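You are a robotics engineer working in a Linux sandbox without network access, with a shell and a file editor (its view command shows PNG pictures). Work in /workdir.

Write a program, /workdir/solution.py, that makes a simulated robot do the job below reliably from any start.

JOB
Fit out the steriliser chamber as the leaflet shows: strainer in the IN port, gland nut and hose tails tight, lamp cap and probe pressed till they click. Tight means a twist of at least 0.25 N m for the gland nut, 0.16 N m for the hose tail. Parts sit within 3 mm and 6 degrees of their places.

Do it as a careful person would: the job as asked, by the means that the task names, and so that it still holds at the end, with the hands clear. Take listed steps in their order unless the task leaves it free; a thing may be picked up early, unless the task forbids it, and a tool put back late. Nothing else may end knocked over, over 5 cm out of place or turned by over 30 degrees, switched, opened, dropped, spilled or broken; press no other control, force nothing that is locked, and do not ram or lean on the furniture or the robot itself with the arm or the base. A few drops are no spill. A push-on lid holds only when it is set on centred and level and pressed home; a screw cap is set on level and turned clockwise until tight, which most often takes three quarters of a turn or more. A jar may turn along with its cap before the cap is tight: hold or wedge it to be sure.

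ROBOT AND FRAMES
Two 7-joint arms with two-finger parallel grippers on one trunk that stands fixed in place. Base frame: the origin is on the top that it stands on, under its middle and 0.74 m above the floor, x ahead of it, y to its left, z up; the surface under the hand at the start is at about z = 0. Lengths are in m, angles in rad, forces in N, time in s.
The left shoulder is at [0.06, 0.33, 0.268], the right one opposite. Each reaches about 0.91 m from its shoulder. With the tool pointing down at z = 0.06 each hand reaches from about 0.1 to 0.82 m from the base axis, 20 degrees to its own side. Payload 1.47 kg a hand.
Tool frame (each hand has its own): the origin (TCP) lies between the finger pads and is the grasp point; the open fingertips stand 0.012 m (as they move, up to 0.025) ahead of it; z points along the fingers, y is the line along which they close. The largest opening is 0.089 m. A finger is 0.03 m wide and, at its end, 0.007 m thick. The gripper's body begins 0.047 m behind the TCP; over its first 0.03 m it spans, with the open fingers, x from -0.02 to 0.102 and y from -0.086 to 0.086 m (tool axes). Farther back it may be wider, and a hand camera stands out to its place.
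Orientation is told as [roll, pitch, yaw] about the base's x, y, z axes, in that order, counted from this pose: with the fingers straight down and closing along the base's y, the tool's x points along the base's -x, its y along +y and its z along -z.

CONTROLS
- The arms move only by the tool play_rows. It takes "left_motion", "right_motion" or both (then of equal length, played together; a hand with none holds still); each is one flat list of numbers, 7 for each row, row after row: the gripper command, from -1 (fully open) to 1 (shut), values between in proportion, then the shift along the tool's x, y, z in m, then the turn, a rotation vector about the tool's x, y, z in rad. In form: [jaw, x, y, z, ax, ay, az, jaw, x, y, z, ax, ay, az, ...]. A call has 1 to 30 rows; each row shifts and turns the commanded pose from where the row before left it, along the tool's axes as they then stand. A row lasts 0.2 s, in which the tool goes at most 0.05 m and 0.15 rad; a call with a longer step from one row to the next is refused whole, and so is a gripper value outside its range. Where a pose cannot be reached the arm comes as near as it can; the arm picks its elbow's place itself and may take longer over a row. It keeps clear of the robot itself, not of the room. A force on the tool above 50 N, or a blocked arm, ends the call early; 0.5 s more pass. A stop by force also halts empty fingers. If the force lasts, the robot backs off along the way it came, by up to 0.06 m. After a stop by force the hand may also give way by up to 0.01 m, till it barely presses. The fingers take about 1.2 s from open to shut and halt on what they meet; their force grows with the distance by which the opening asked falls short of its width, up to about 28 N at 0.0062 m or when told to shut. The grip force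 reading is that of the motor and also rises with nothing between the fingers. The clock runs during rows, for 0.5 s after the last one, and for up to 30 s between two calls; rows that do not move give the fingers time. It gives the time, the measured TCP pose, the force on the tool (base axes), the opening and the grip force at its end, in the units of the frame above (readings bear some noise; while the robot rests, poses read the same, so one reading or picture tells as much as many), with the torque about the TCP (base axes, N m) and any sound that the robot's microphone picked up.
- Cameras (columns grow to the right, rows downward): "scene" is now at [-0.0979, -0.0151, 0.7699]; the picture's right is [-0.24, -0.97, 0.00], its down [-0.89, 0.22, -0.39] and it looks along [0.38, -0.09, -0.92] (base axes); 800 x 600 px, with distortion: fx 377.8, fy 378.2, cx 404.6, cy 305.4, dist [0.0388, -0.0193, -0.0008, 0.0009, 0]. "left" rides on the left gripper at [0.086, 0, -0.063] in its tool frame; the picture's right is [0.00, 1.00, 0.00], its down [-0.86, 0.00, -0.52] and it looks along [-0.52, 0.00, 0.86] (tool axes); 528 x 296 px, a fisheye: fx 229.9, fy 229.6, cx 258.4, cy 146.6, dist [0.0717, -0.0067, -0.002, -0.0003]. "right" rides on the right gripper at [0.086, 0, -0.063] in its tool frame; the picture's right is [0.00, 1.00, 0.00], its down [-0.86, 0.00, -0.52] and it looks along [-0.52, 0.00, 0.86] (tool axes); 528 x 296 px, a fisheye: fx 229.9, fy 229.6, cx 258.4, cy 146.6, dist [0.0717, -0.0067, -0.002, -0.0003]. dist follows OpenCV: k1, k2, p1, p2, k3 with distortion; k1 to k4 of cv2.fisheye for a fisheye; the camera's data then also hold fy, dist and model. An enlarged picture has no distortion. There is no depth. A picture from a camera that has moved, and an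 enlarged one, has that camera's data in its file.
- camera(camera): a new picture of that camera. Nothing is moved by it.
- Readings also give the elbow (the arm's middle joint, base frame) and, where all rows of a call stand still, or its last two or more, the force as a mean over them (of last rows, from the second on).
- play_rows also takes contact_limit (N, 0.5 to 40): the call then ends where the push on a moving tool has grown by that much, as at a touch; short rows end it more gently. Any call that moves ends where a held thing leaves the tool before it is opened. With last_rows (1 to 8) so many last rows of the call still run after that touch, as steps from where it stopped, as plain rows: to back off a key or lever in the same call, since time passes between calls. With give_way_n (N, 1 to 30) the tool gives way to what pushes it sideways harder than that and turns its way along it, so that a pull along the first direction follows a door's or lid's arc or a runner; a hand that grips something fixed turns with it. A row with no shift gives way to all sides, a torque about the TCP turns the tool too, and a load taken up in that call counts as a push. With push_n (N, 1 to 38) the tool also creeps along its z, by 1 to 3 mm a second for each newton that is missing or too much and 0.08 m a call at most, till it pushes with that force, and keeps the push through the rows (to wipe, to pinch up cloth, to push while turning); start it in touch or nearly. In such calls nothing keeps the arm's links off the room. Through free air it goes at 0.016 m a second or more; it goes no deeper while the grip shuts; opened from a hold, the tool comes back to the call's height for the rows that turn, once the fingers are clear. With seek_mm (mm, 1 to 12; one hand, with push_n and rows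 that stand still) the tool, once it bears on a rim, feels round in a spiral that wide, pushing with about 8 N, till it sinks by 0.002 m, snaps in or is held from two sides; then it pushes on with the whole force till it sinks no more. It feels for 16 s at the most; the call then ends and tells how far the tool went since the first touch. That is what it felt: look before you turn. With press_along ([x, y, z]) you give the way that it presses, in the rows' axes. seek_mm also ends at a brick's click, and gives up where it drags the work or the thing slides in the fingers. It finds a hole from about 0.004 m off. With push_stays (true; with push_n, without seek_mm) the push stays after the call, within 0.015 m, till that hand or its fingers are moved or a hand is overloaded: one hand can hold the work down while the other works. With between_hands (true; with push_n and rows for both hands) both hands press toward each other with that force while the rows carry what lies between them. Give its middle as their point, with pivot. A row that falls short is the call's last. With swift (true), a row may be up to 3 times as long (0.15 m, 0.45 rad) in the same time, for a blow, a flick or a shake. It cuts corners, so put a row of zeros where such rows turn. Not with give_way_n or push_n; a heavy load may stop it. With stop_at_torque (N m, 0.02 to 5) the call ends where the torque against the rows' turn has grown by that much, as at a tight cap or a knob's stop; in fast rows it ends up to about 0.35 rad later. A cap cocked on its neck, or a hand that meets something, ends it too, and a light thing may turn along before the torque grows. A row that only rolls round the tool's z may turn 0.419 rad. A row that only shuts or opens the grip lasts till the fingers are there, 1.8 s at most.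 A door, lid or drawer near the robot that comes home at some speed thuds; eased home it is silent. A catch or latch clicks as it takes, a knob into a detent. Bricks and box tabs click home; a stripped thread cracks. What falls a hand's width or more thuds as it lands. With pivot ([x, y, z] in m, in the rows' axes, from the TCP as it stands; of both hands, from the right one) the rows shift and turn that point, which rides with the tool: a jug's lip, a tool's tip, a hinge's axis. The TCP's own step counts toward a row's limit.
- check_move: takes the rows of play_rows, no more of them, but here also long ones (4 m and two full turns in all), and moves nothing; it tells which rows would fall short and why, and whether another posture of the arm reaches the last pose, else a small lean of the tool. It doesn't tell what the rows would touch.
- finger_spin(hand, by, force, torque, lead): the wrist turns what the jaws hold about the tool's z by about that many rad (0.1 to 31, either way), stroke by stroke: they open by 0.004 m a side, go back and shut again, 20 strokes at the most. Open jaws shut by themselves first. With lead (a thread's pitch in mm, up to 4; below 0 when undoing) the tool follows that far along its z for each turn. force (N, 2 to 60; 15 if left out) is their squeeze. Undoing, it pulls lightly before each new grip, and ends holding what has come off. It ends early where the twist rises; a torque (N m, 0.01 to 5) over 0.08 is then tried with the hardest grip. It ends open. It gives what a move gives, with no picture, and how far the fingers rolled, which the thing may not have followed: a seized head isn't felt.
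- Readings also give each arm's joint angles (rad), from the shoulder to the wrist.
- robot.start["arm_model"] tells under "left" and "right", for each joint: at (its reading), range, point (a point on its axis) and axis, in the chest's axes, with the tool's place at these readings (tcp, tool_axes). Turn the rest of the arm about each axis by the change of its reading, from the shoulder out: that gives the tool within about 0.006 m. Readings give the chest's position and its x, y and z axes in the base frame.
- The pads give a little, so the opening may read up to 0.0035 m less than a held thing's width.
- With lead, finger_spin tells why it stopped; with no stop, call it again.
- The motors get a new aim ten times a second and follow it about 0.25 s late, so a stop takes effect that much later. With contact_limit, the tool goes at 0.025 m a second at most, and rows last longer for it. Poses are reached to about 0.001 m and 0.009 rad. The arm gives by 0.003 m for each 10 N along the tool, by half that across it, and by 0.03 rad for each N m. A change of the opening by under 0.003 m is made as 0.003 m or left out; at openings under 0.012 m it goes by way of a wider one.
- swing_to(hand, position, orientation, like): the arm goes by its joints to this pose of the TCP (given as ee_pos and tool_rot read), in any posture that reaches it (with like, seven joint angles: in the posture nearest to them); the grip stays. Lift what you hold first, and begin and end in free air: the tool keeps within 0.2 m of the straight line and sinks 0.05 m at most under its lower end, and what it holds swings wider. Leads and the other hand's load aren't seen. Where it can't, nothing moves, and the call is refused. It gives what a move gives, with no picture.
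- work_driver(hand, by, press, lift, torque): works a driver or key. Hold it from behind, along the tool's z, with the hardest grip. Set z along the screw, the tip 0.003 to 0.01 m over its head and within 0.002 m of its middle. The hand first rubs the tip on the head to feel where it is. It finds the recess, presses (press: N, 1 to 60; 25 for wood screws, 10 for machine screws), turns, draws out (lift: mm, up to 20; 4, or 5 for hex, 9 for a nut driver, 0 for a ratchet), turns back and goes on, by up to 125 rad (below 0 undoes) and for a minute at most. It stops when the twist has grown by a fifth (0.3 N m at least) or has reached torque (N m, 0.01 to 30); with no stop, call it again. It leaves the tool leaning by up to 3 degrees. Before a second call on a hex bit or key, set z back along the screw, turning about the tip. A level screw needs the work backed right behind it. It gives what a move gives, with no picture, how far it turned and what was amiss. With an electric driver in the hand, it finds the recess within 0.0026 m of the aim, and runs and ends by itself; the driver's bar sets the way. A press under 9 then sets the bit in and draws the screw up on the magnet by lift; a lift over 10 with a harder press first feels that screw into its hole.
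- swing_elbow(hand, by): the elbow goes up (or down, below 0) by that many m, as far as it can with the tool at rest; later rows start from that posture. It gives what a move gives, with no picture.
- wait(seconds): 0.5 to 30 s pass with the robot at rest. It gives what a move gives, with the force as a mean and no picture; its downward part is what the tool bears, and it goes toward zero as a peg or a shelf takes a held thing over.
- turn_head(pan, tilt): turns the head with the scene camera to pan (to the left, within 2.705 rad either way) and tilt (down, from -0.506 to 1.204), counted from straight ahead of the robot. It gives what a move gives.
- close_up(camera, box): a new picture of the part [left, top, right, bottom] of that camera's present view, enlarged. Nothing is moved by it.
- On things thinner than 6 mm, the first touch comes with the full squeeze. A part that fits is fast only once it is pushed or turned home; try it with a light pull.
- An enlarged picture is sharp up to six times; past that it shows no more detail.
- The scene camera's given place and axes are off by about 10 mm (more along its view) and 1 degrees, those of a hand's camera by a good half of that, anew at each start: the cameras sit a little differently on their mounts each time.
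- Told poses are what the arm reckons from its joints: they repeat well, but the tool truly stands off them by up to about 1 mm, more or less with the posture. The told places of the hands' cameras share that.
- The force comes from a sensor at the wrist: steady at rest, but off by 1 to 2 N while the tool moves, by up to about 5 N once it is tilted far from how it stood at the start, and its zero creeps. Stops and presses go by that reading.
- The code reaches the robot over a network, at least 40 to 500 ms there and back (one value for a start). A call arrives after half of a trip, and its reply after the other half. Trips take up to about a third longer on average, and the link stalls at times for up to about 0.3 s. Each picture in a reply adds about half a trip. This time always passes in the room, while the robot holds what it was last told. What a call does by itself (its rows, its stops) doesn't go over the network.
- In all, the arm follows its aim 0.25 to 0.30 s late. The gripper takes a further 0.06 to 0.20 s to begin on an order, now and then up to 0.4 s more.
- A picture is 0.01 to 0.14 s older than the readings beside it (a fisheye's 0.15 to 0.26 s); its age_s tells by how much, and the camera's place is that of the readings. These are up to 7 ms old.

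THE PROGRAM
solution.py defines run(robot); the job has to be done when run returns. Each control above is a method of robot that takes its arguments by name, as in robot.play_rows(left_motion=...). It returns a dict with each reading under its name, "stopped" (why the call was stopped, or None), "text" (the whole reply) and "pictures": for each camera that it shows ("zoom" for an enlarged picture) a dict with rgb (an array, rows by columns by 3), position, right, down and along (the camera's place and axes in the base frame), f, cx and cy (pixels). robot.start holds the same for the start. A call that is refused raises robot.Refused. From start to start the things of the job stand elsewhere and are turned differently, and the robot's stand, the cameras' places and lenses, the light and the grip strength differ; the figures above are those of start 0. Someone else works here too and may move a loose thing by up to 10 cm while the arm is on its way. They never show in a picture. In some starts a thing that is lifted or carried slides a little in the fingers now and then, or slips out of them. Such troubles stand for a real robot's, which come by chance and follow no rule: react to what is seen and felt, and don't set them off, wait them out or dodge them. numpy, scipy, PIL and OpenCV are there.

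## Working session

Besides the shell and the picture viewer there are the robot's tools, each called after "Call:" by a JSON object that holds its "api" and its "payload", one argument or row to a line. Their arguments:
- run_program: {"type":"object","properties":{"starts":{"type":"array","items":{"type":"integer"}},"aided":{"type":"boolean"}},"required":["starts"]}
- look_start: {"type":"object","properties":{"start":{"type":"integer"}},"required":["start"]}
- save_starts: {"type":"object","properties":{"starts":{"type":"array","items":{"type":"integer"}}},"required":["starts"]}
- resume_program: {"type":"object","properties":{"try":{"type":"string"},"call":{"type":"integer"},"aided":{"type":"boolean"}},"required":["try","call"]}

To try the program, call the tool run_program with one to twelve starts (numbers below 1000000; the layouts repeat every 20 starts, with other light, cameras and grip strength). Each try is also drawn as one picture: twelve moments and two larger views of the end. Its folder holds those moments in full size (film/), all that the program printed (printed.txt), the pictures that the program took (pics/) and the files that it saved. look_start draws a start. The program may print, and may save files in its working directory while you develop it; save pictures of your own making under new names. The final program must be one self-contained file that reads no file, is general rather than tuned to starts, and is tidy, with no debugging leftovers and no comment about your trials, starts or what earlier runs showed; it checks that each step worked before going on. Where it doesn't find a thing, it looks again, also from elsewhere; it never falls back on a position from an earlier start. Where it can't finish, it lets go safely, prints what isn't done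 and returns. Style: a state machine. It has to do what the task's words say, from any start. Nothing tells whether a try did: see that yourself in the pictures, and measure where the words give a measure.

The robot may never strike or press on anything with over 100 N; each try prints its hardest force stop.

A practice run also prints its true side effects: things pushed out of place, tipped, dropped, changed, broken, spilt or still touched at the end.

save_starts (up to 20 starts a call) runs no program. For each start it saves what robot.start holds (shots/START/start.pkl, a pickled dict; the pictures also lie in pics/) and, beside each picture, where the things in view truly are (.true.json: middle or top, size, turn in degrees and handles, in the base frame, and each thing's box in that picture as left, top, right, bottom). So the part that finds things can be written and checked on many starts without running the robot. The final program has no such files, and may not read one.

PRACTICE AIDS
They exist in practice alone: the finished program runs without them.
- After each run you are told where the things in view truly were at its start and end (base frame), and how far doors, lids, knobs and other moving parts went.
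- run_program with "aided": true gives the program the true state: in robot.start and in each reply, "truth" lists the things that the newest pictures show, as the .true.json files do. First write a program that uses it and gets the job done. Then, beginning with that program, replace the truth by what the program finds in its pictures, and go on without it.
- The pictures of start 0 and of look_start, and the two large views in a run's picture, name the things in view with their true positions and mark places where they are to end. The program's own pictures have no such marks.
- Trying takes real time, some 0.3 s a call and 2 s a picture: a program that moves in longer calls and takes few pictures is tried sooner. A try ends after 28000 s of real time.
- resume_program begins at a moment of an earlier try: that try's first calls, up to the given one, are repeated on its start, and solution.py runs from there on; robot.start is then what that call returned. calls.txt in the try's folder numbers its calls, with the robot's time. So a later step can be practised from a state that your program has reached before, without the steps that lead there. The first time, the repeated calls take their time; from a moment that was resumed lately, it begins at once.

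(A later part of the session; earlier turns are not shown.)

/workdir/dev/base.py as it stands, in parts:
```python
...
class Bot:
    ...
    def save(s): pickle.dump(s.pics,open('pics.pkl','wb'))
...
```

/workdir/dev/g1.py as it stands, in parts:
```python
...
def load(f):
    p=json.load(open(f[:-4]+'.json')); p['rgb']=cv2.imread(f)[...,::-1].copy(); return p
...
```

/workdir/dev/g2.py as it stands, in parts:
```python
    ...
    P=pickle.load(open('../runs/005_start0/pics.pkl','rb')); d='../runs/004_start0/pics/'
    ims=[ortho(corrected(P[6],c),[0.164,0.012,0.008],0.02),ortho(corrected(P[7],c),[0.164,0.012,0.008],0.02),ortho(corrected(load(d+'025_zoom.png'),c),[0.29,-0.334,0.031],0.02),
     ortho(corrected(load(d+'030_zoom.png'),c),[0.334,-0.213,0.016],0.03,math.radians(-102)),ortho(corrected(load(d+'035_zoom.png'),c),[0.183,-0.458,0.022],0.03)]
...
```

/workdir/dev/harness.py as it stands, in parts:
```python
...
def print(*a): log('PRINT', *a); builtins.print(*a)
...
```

```bash
cd /workdir; ls runs/052_start520302/pics | grep -v json | awk -F_ '$1>490' | tr '\n' ' ' | sed 's/_zoom.png//g' | cut -c1-900; python3 - <<'EOF'
from PIL import Image, ImageDraw
import glob, json, numpy as np
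P=np.array([-0.061,-0.064,0.014]); hits=[]
for f in sorted(glob.glob('runs/052_start520302/pics/*.png')):
    if int(f.split('/')[-1][:3])<490: continue
    c=json.load(open(f[:-4]+'.json')); d=P-c['position']; z=d@c['along']
    if z<=0: continue
    u,v=c['cx']+c['f']*(d@c['right'])/z, c['cy']+c['f']*(d@c['down'])/z
    im=Image.open(f)
    if 0<u<im.width and 0<v<im.height: hits.append((f,u,v))
print(); print([h[0].split('/')[-1] for h in hits])
hits=hits[:4]+hits[len(hits)//2:][:2]+hits[-2:]
W=Image.new('RGB',(1280,640))
for i,(f,u,v) in enumerate(hits):
    im=Image.open(f).convert('RGB'); dr=ImageDraw.Draw(im); dr.ellipse([u-28,v-28,u+28,v+28],outline='red',width=2); dr.text((5,5),f.split('/')[-1],fill='yellow'); im.thumbnail((320,320)); W.paste(im,((i%4)*320,(i//4)*320))
W.save('/tmp/lost.png')
EOF
```

```text
492 497 500 504 508 512_scene.png 513 514 515 516 517 518 519 520 521 522 523 524 527 530 535 538 541 545 548 551 557 561 565 569 573 577 581 585_scene.png 586 587 588 589 590 591 592 593 594 595 596 597 600 604 608 612 615 623_scene.png 624 625 626 627 628 629 630 631 632 633 634 635 638 642 646 650 653 657 660 664 668 672 677 681 684 688 692 696_scene.png 697 698 699 700 701 702 703 704 705 706 707 708 711 715 719 723 726 731 734 737 742 746 750 754 758 761 766 

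['504_zoom.png', '512_scene.png', '527_zoom.png', '551_zoom.png', '585_scene.png', '615_zoom.png', '623_scene.png', '653_zoom.png', '688_zoom.png', '696_scene.png', '711_zoom.png', '737_zoom.png']
```

View /tmp/lost.png

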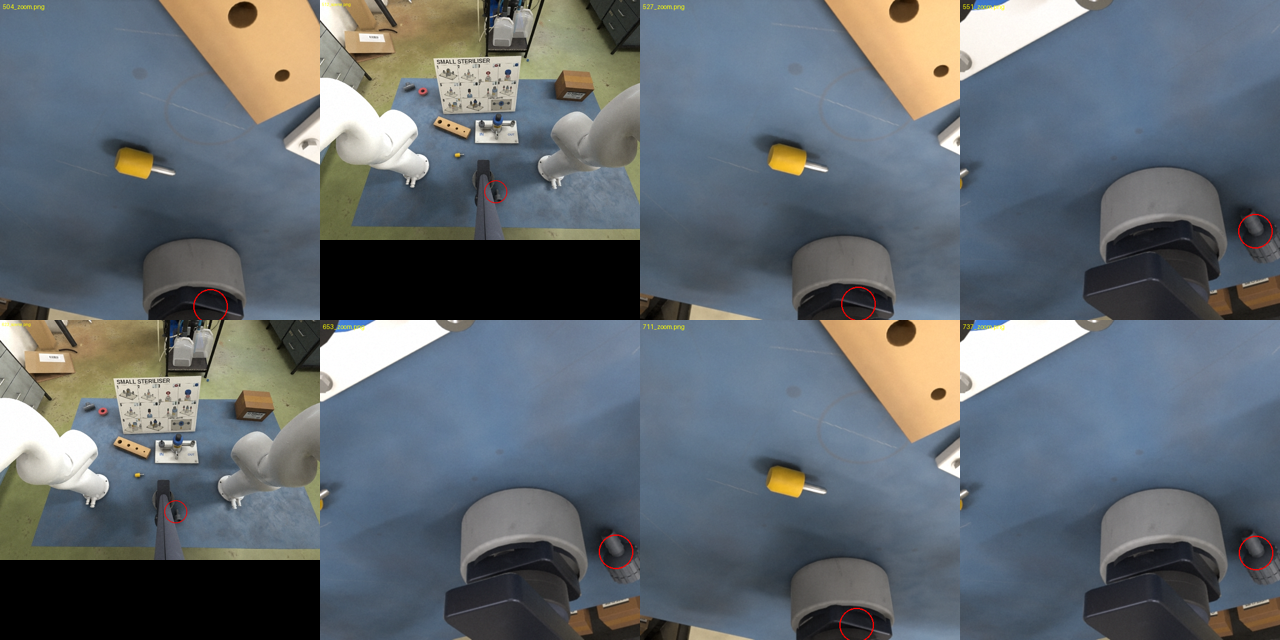

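```bash
cd /workdir; ls -la solution.py; wc -l solution.py; ls runs | tail -25; for d in runs/051* runs/052*; do if [ -f $d/solution.py ]; then cmp -s $d/solution.py solution.py && echo "$d same" || echo "$d DIFFERENT"; fi; done; python -m py_compile solution.py && echo compiles; grep -nE "open\(|pickle|truth|imwrite|\.save\(|np\.load" solution.py | head; echo "--- comments about trials:"; grep -niE "#.*(trial|start [0-9]|earlier run|debug|todo)" solution.py | head
```

```text
-rw-r--r-- 1 agent agent 120154 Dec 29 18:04 solution.py
2486 solution.py
050_start67820
050_start7811
050_start89030
050_start9015
051_start2004
051_start208008
051_start31005
051_start319010
051_start420006
051_start42007
051_start53009
051_start5608
051_start64012
051_start75013
051_start86014
051_start97019
052_start500100
052_start510201
052_start520302
052_start530403
052_start540511
052_start550615
052_start560716
052_start570817
052_start580918
runs/051_start2004 same
runs/051_start208008 same
runs/051_start31005 same
runs/051_start319010 same
runs/051_start420006 same
runs/051_start42007 same
runs/051_start53009 same
runs/051_start5608 same
runs/051_start64012 same
runs/051_start75013 same
runs/051_start86014 same
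runs/051_start97019 same
runs/052_start500100 same
runs/052_start510201 same
runs/052_start520302 same
runs/052_start530403 same
runs/052_start540511 same
runs/052_start550615 same
runs/052_start560716 same
runs/052_start570817 same
runs/052_start580918 same
compiles
--- comments about trials:
```

```bash
cd /workdir; grep -n "within" solution.py | head -20; echo; grep -n "class Scout" solution.py; awk '/class Scout/{f=1} f{print NR": "$0; n++} n>330{exit}' solution.py
```

```text
388:        """Points within its coloured body; a thin pin is bare metal."""
608:        """How well each pixel lies within the colour's ranges of tones, from 0 to 1."""
1493:    """By how much more the part's colour shows within its outline than just round it."""
1517:    """Fits a resting part to the picture, within reach of one of the poses."""
1730:    """A large thing that stands within reach of one of the places; returns its pose and how well it is seen there."""
1899:        within = (np.abs(COARSE[:, 0] - 0.28) < 0.3) & (np.abs(COARSE[:, 1] + 0.1) < 0.55) & (COARSE[:, 0] < self.reach_x())
1901:        return np.where(seen, 0.01, 1.0) * free * within * ~foreign * likely

1753:class Scout:
1753: class Scout:
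1754:     """Finds the things on the table, with the scene camera and, where that is not enough, with the hands' cameras."""
1755: 
1756:     def __init__(self, world, eyes):
1757:         self.world, self.rig, self.eyes = world, world.rig, eyes
1758: 
1759:     def clear_the_view(self):
1760:         for arm in self.rig.arms:
1761:             self.world.park(arm)
1762:         return [solid for arm in self.rig.arms for solid in self.world.arm_solids(arm, arm.joints)[:4]]
1763: 
1764:     def look_round(self):
1765:         """A first look, which is exact enough to move the arms over the table."""
1766:         world, rig = self.world, self.rig
1767:         world.scenery = [box((0, 900), (-700, 600), (0, 150)), box((450, 900), (-500, 400), (0, 275))]
1768:         self.clear_the_view()
1769:         for pan in (0.0, -0.25, 0.25):
1770:             rig.call("turn_head", pan=pan, tilt=1.1)
1771:             view = rig.look()
1772:             world.leaflet, leaflet = find_standing(view, LEAFLET, [(0.6, -0.05)], np.arange(-7, 8) * 0.04, (0.2, 0.33), 0.006)
1773:             world.chamber, chamber = find_standing(view.behind(placed(LEAFLET, world.leaflet)), CHAMBER, [(0.32, -0.03)],
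1774:                                                    np.arange(-3, 4) * 0.06, (0.17, 0.3), 0.005)
1775:             if min(leaflet, chamber) > RECOGNISED:
1776:                 rig.calibration.white = white_of(view, world.chamber)
1777:                 self.find_carton(view)
1778:                 self.find_block([view.behind(world.upright_things())])
1779:                 world.scenery += [box((0, 900), (-700, 600), (0, 50))]
1780:                 if world.block is not None:
1781:                     world.scenery += placed([box((-110, 110), (-35, 35), (0, 130))], world.block)
1782:                 return
1783:         raise Setback("the chamber and its leaflet are not to be seen")
1784: 
1785:     def calibrate(self):
1786:         """Finds how the scene camera sits, from the chamber whose place the hands have measured."""
1787:         chamber = self.world.chamber
1788:         self.rig.calibration = Calibration()
1789:         view = self.rig.look(chamber[:3, 3] + UP * 0.04, 0.15)
1790:         found = sweep(view, CHAMBER, [chamber], spread_over(0.054, 0.054, 0, step=0.003), 0.003, 0.004)[0]
1791:         values, _ = refine([(view, CHAMBER, lambda v: inverse(view.told @ nudge(v)) @ chamber)],
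1792:                            np.r_[(chamber - found)[:3, 3] @ view.frame[:3, :3], 0, 0, 0], np.repeat([0.012, 0.017], 3),
1793:                            [0.005, 0.003, 0.002, 0.001], prior=np.zeros(6))
1794:         view.frame = view.told @ nudge(values)
1795:         self.rig.calibration = Calibration(nudge(values), white_of(view, chamber))
1796:         leaflet = self.world.leaflet
1797:         self.world.leaflet, _ = find_standing(self.rig.look(), LEAFLET, [leaflet[:2, 3]],
1798:                                               yaw_of(leaflet) + np.arange(-2, 3) * 0.03, (0.06, 0.06), 0.004)
1799: 
1800:     def find_carton(self, view):
1801:         view = view.behind(placed(LEAFLET, self.world.leaflet))
1802:         carton, score = find_standing(view, CARTON, patches(view, BROWN, 0.08, 0.15, 2), HALF_TURN, (0.06, 0.06), 0.006, BROWN)
1803:         self.world.scenery = placed(CARTON, carton) if score > RECOGNISED else []
1804: 
1805:     def find_block(self, views):
1806:         """Goes through the views until one of them clearly shows the wooden block."""
1807:         best = RECOGNISED
1808:         for view in filter(None, views):
1809:             block, score = find_standing(view, BLOCK, patches(view, WOOD, 0.028, 0.1, 3), HALF_TURN, (0.07, 0.07), 0.005, WOOD)
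1810:             if score > best:
1811:                 self.world.block, best = block, score
1812:             if best > CERTAIN:
1813:                 return
1814: 
1815:     def holes_for(self, kind):
1816:         """The places in the block where such a part may stand."""
1817:         if not kind.hole or self.world.block is None:
1818:             return []
1819:         return apply(self.world.block, np.array([[kind.hole, 0, 0.006], [-kind.hole, 0, 0.006]]))
1820: 
1821:     def sight(self, view, kinds):
1822:         """All that looks like one of these kinds of part in an enlarged picture."""
1823:         world, edges = self.world, view.tensor()[..., 0]
1824:         busy = np.minimum(3 * cv2.GaussianBlur(edges / (edges + 4), (0, 0), 4), 1) * (1 - view.covered(view.blockers))
1825:         sightings = []
1826:         for kind in kinds:
1827:             for spot in self.holes_for(kind):
1828:                 if view.visible(spot[None] + UP * kind.height)[0]:
1829:                     sightings.append(recognise(view.behind(placed(BLOCK, world.block)), kind, [kind.resting(spot)], 0.008))
1830:             if not kind.hole or kind in world.dropped:
1831:                 for spot in peaks(view, view.likeness(kind.colour) * busy, kind.radius, kind.width, 4):
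1832:                     spot[2] = world.floor(spot)
1833:                     frames = kind.rests(spot)
1834:                     if kind.hole:
1835:                         frames = [world.propped(kind, frame) for frame in kind.rests(spot, [LEVEL])]
1836:                     sightings.append(recognise(view, kind, frames, 0.01 + kind.height / 4))
1837:         view.filtered.clear()
1838:         fixed = world.upright_things()
1839:         return [sighting for sighting in sightings if sighting.score > 0.6 * RECOGNISED
1840:                 and nearest(apply(sighting.frame, sighting.kind.core)[None], fixed)[0] > -0.004]
1841: 
1842:     @staticmethod
1843:     def assign(sightings, parts):
1844:         """Gives each part the best sighting of its kind, and no place to two parts."""
1845:         chosen = {}
1846:         for sighting in sorted(sightings, key=lambda sighting: -sighting.score):
1847:             waiting = [part for part in parts if part.kind is sighting.kind and part not in chosen]
1848:             if waiting and not any(length((sighting.middle - other.middle)[:2]) < 0.7 * (sighting.kind.radius + other.kind.radius)
1849:                                    for other in chosen.values()):
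1850:                 chosen[waiting[0]] = sighting
1851:         for part in parts:
1852:             part.frame = chosen[part].frame if part in chosen else None
1853:         return chosen
1854: 
1855:     def overview(self):
1856:         """Enlarged pictures of the whole table from the scene camera and from the parked hands.
1857: 
1858:         On the way it finds the carton and the block, from above if need be."""
1859:         world, rig = self.world, self.rig
1860:         arms = self.clear_the_view()
1861:         for arm in rig.arms:
1862:             arm.grip(FULL_OPENING)
1863:         whole = rig.look()
1864:         self.find_carton(whole)
1865:         fixed = world.upright_things()
1866:         whole = whole.behind(arms + fixed)
1867:         views = [rig.look(spot, 0.19).behind(arms + fixed) for spot in grid([0.12, 0.42], [-0.5, -0.23, 0.04, 0.31], [0.0])]
1868:         views += [arm.look(vec(x, 0.5 * arm.chain.side, 0), 0.15).behind(fixed) for arm in rig.arms for x in (0.07, 0.28)]
1869:         self.find_block(itertools.chain([whole], views[-4:], map(self.look_over, patches(whole, WOOD, 0.028, 0.1, 2))))
1870:         return views
1871: 
1872:     def look_over(self, spot):
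1873:         """A picture of a spot from a hand above it, as steeply as can be, or None."""
1874:         spot, fixed = vec(*spot[:2], self.world.floor(spot) + 0.008), self.world.upright_things()
1875:         for tilt in (-0.3, 0.0, 0.3):
1876:             options = [(reach, arm) for arm in self.rig.arms
1877:                        if (reach := self.eyes.vantage(arm, spot, SPINS[::2], [tilt], 0.32, fixed))]
1878:             for reach, arm in sorted(options, key=lambda option: option[0].cost):
1879:                 try:
1880:                     self.world.park(self.rig.other(arm))
1881:                     self.world.travel(arm, reach.tool, reach.joints)
1882:                     return arm.look(spot, 0.11).behind(fixed)
1883:                 except Unreachable:
1884:                     continue
1885:         return None
1886: 
1887:     def chart(self, views):
1888:         """Notes where something else than the mat shows; returns how much each place calls for a closer look."""
1889:         seen, bare = np.zeros((2, len(COARSE)), bool)
1890:         solids = self.world.things()
1891:         for view in views:
1892:             visible = view.behind(solids).visible(COARSE)
1893:             seen |= visible
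1894:             bare |= visible & (view.at(view.likeness(MAT), COARSE) > 0.3)
1895:             view.filtered.clear()
1896:         foreign = ndimage.binary_opening((seen & ~bare).reshape(COARSE_SHAPE), np.ones((2, 2))).ravel()
1897:         self.world.foreign = COARSE[foreign]
1898:         free = np.min([solid.distance(COARSE + UP * 0.015) for solid in solids], 0) > 0
1899:         within = (np.abs(COARSE[:, 0] - 0.28) < 0.3) & (np.abs(COARSE[:, 1] + 0.1) < 0.55) & (COARSE[:, 0] < self.reach_x())
1900:         likely = 1 + sum(10 * np.exp(-(length((COARSE - place)[:, :2]) / 0.12) ** 2) for place in self.world.dropped.values())
1901:         return np.where(seen, 0.01, 1.0) * free * within * ~foreign * likely
1902: 
1903:     def reach_x(self):
1904:         """Nothing lies behind the leaflet."""
1905:         across = (COARSE - self.world.leaflet[:3, 3]) @ self.world.leaflet[:3, 1]
1906:         return np.where(np.abs(across) < 0.25, self.world.leaflet[0, 3] - 0.09, np.inf)
1907: 
1908:     def find_parts(self, needed):
1909:         """Finds all loose parts, and searches on for the needed one; tells whether that one was found.
1910: 
1911:         Doubtful sightings get a closer look, and so do the block's holes if their parts are not seen."""
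1912:         parts = [part for part in self.world.parts if not part.fitted]
1913:         kinds = list(dict.fromkeys(part.kind for part in parts))
1914:         views = self.overview()
1915:         sightings = [sighting for view in views for sighting in self.sight(view, kinds)]
1916:         sightings += [Sighting(0.0, kind, kind.resting(spot)) for kind in kinds for spot in self.holes_for(kind)]
1917:         chosen = self.assign(sightings, parts)
1918:         calling = self.chart(views)
1919:         for looks in range(20):
1920:             doubtful = [sighting for sighting in chosen.values() if sighting.score < CERTAIN and not sighting.close]
1921:             if doubtful:
1922:                 spot = doubtful[0].middle
1923:             elif len(chosen) < len(parts) and (needed not in chosen or looks < 5):
1924:                 spot = COARSE[(ndimage.gaussian_filter(calling.reshape(COARSE_SHAPE), 4).ravel() * calling ** 0.5).argmax()]
1925:             else:
1926:                 break
1927:             view, apart = self.look_over(spot), length((COARSE - spot)[:, :2])
1928:             calling[(apart < 0.03) | (apart < 0.1) & (view.visible(COARSE + UP * 0.015) if view else True)] *= 0.005
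1929:             if self.world.block is None:
1930:                 self.find_block([view])
1931:             closer = self.sight(view, kinds) if view else doubtful[:1]
1932:             for sighting in closer:
1933:                 sighting.close = True
1934:             sightings = [sighting for sighting in sightings if not doubtful or length(sighting.middle - spot) > 0.03]
1935:             sightings += [sighting for sighting in closer if sighting.score > RECOGNISED]
1936:             chosen = self.assign(sightings, parts)
1937:         return needed in chosen
1938: 
1939: 
1940: # ---------------------------------------------------------------- what the hands do
1941: 
1942: STILL = [np.zeros(6)] * 2
1943: STROKE = 2.85       # the most that a part is turned with one grip
1944: 
1945: 
1946: def feel_to(arm, goal, limit=4.0, step=0.0015):
1947:     """Goes slowly to the goal; tells whether it touched something on the way."""
1948:     stopped = arm.glide(goal, step=step, contact_limit=limit)
1949:     if stopped and "left the tool" in stopped:
1950:         raise Setback(f"the {arm.hand} hand lost what it held")
1951:     return bool(stopped)
1952: 
1953: 
1954: def lower(arm, depth, limit=4.0, step=0.0015):
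1955:     return depth > 0 and feel_to(arm, shifted(arm.aim, -UP * depth), limit, step)
1956: 
1957: 
1958: def rise(arm, height):
1959:     arm.move(shifted(arm.aim, UP * height))
1960: 
1961: 
1962: def reach_for(arm, tool, kind):
1963:     """Goes slowly to a pose at a part; a touch at the very end is the surface that the part rests on."""
1964:     if feel_to(arm, tool, step=0.003):
1965:         if not same_pose(arm.aim, tool, 0.002, 0.1):
1966:             raise Setback(f"the fingers met something on the way to the {kind.name}")
1967:         rise(arm, 0.001)
1968:     elif not same_pose(arm.aim, tool, 0.005, 0.1):
1969:         raise Unreachable(f"the {arm.hand} hand fell short of the {kind.name}")
1970: 
1971: 
1972: def close_on(arm, kind, span):
1973:     arm.grip(span - kind.squeeze)
1974:     if kind is not SEAL and abs(arm.width - span) > 0.0035:
1975:         raise Setback(f"the fingers did not close on the {kind.name}")
1976: 
1977: 
1978: def foot_of(arm):
1979:     """The height of the held part's foot."""
1980:     return (arm.tool @ arm.hold)[2, 3]
1981: 
1982: 
1983: def upright_at(arm, foot):
1984:     """The aim that stands the held part upright with its foot at the point."""
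1985:     held = arm.aim @ arm.hold
1986:     return pose(foot, frame_along(held[:3, 2]).T @ held[:3, :3]) @ inverse(arm.hold)
1987: 
1988: 
1989: def seek(arm):
1990:     """Lets the arm feel round for the hole that the held part bears beside."""
1991:     arm.play(STILL, push_n=8, seek_mm=4, press_along=(-UP @ arm.aim[:3, :3]).tolist())
1992:     arm.aim = arm.tool
1993: 
1994: 
1995: def tighten(arm, idle, torque):
1996:     """Turns the gripped part on by small steps; tells whether its twist reached the torque and showed again at rest."""
1997:     for steps in range(16):
1998:         arm.glide(arm.aim @ pose(np.zeros(3), about_z(0.03)))
1999:         if arm.twist - idle >= torque:
2000:             for _ in range(3):
2001:                 arm.rig.call("wait", seconds=0.5)
2002:                 if arm.twist - idle >= 0.85 * torque:
2003:                     return True
2004:         if steps > 6 and arm.twist - idle < 0.07:
2005:             break
2006:     return False
2007: 
2008: 
2009: class Hands:
2010:     def __init__(self, world, planner, eyes):
2011:         self.world, self.planner, self.eyes = world, planner, eyes
2012: 
2013:     def approach(self, part, plan):
2014:         """Goes to the part and looks at it and its neighbours; tells whether the planned grip still suits."""
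2015:         arm, expected = plan.arm, part.frame
2016:         self.world.park(self.world.rig.other(arm))
2017:         arm.grip(plan.opening)
2018:         self.world.travel(arm, plan.take.above, plan.take.joints)
2019:         if not self.eyes.locate(arm, part):
2020:             raise Setback(f"the {part.kind.name} is not where it was")
2021:         for other in self.world.parts:
2022:             loose = other is not part and not other.fitted and other.frame is not None and not other.in_block
2023:             if loose and length(other.middle - part.middle) < 0.08:
2024:                 self.eyes.locate(arm, other, 0.01)
2025:         planned = plan.take.tool
2026:         tool = part.frame @ inverse(expected) @ planned
2027:         for trial, distance, angle in ((tool, 0.025, 0.3), (planned, 0.0015, 0.08)):
2028:             reach = same_pose(tool, planned, distance, angle) and self.planner.best(
2029:                 arm, trial[None], plan.opening, self.planner.lift_for(part), part)
2030:             if reach and reach.cost < plan.take.cost + 0.8:
2031:                 plan.take = reach
2032:                 return True
2033:         return False
2034: 
2035:     def take(self, part, plan):
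2036:         arm, kind, reach = plan.arm, part.kind, plan.take
2037:         arm.move(reach.above)
2038:         reach_for(arm, reach.tool, kind)
2039:         if kind is SEAL and part.upright:
2040:             arm.grip(kind.width + 0.008)
2041:             if lower(arm, 0.006, 2.5, 0.0007):
2042:                 rise(arm, 0.0012)
2043:         close_on(arm, kind, kind.span(plan.grasp))
2044:         arm.part, arm.hold = part, inverse(plan.grasp)
2045:         arm.move(reach.above, step=0.012)
2046:         self.make_sure(arm)
2047: 
2048:     def shove(self, part, plan):
2049:         arm, reach = plan.arm, plan.take
2050:         arm.move(reach.above)
2051:         reach_for(arm, reach.tool, part.kind)
2052:         begin = arm.aim
2053:         feel_to(arm, shifted(begin, plan.shove), 6, 0.003)
2054:         frame = shifted(part.frame, (arm.aim - begin)[:3, 3])
2055:         part.frame = part.kind.settled(frame, self.world.floor(part.kind.middle(frame)))
2056:         feel_to(arm, begin, 6, 0.005)
2057:         arm.move(reach.above, step=0.012)
2058: 
2059:     @staticmethod
2060:     def make_sure(arm):
2061:         if not arm.holding:
2062:             raise Setback(f"the {arm.part.kind.name} is not in the hand")
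2063: 
2064:     def carry(self, arm, reach):
2065:         self.world.travel(arm, reach.above, reach.joints)
2066:         self.make_sure(arm)
2067: 
2068:     @staticmethod
2069:     def let_go(arm):
2070:         part, arm.part = arm.part, None
2071:         part.frame = arm.tool @ arm.hold
2072:         arm.grip(part.kind.span(inverse(arm.hold)) + 0.008)
2073: 
2074:     def set_down(self, arm, reach):
2075:         """Lowers the held part from above the reach until it bears, and leaves it there."""
2076:         part = arm.part
2077:         near = shifted(reach.tool, 0.2 * (reach.above - reach.tool)[:3, 3])
2078:         if feel_to(arm, near, step=0.003) and part.kind.hole:
2079:             seek(arm)
2080:         feel_to(arm, shifted(reach.tool, UP * -0.004), 2.5)
2081:         self.let_go(arm)
2082:         part.frame = part.kind.settled(part.frame, max(part.kind.lowest(reach.tool @ arm.hold), 0))
2083:         part.moves += 1
```

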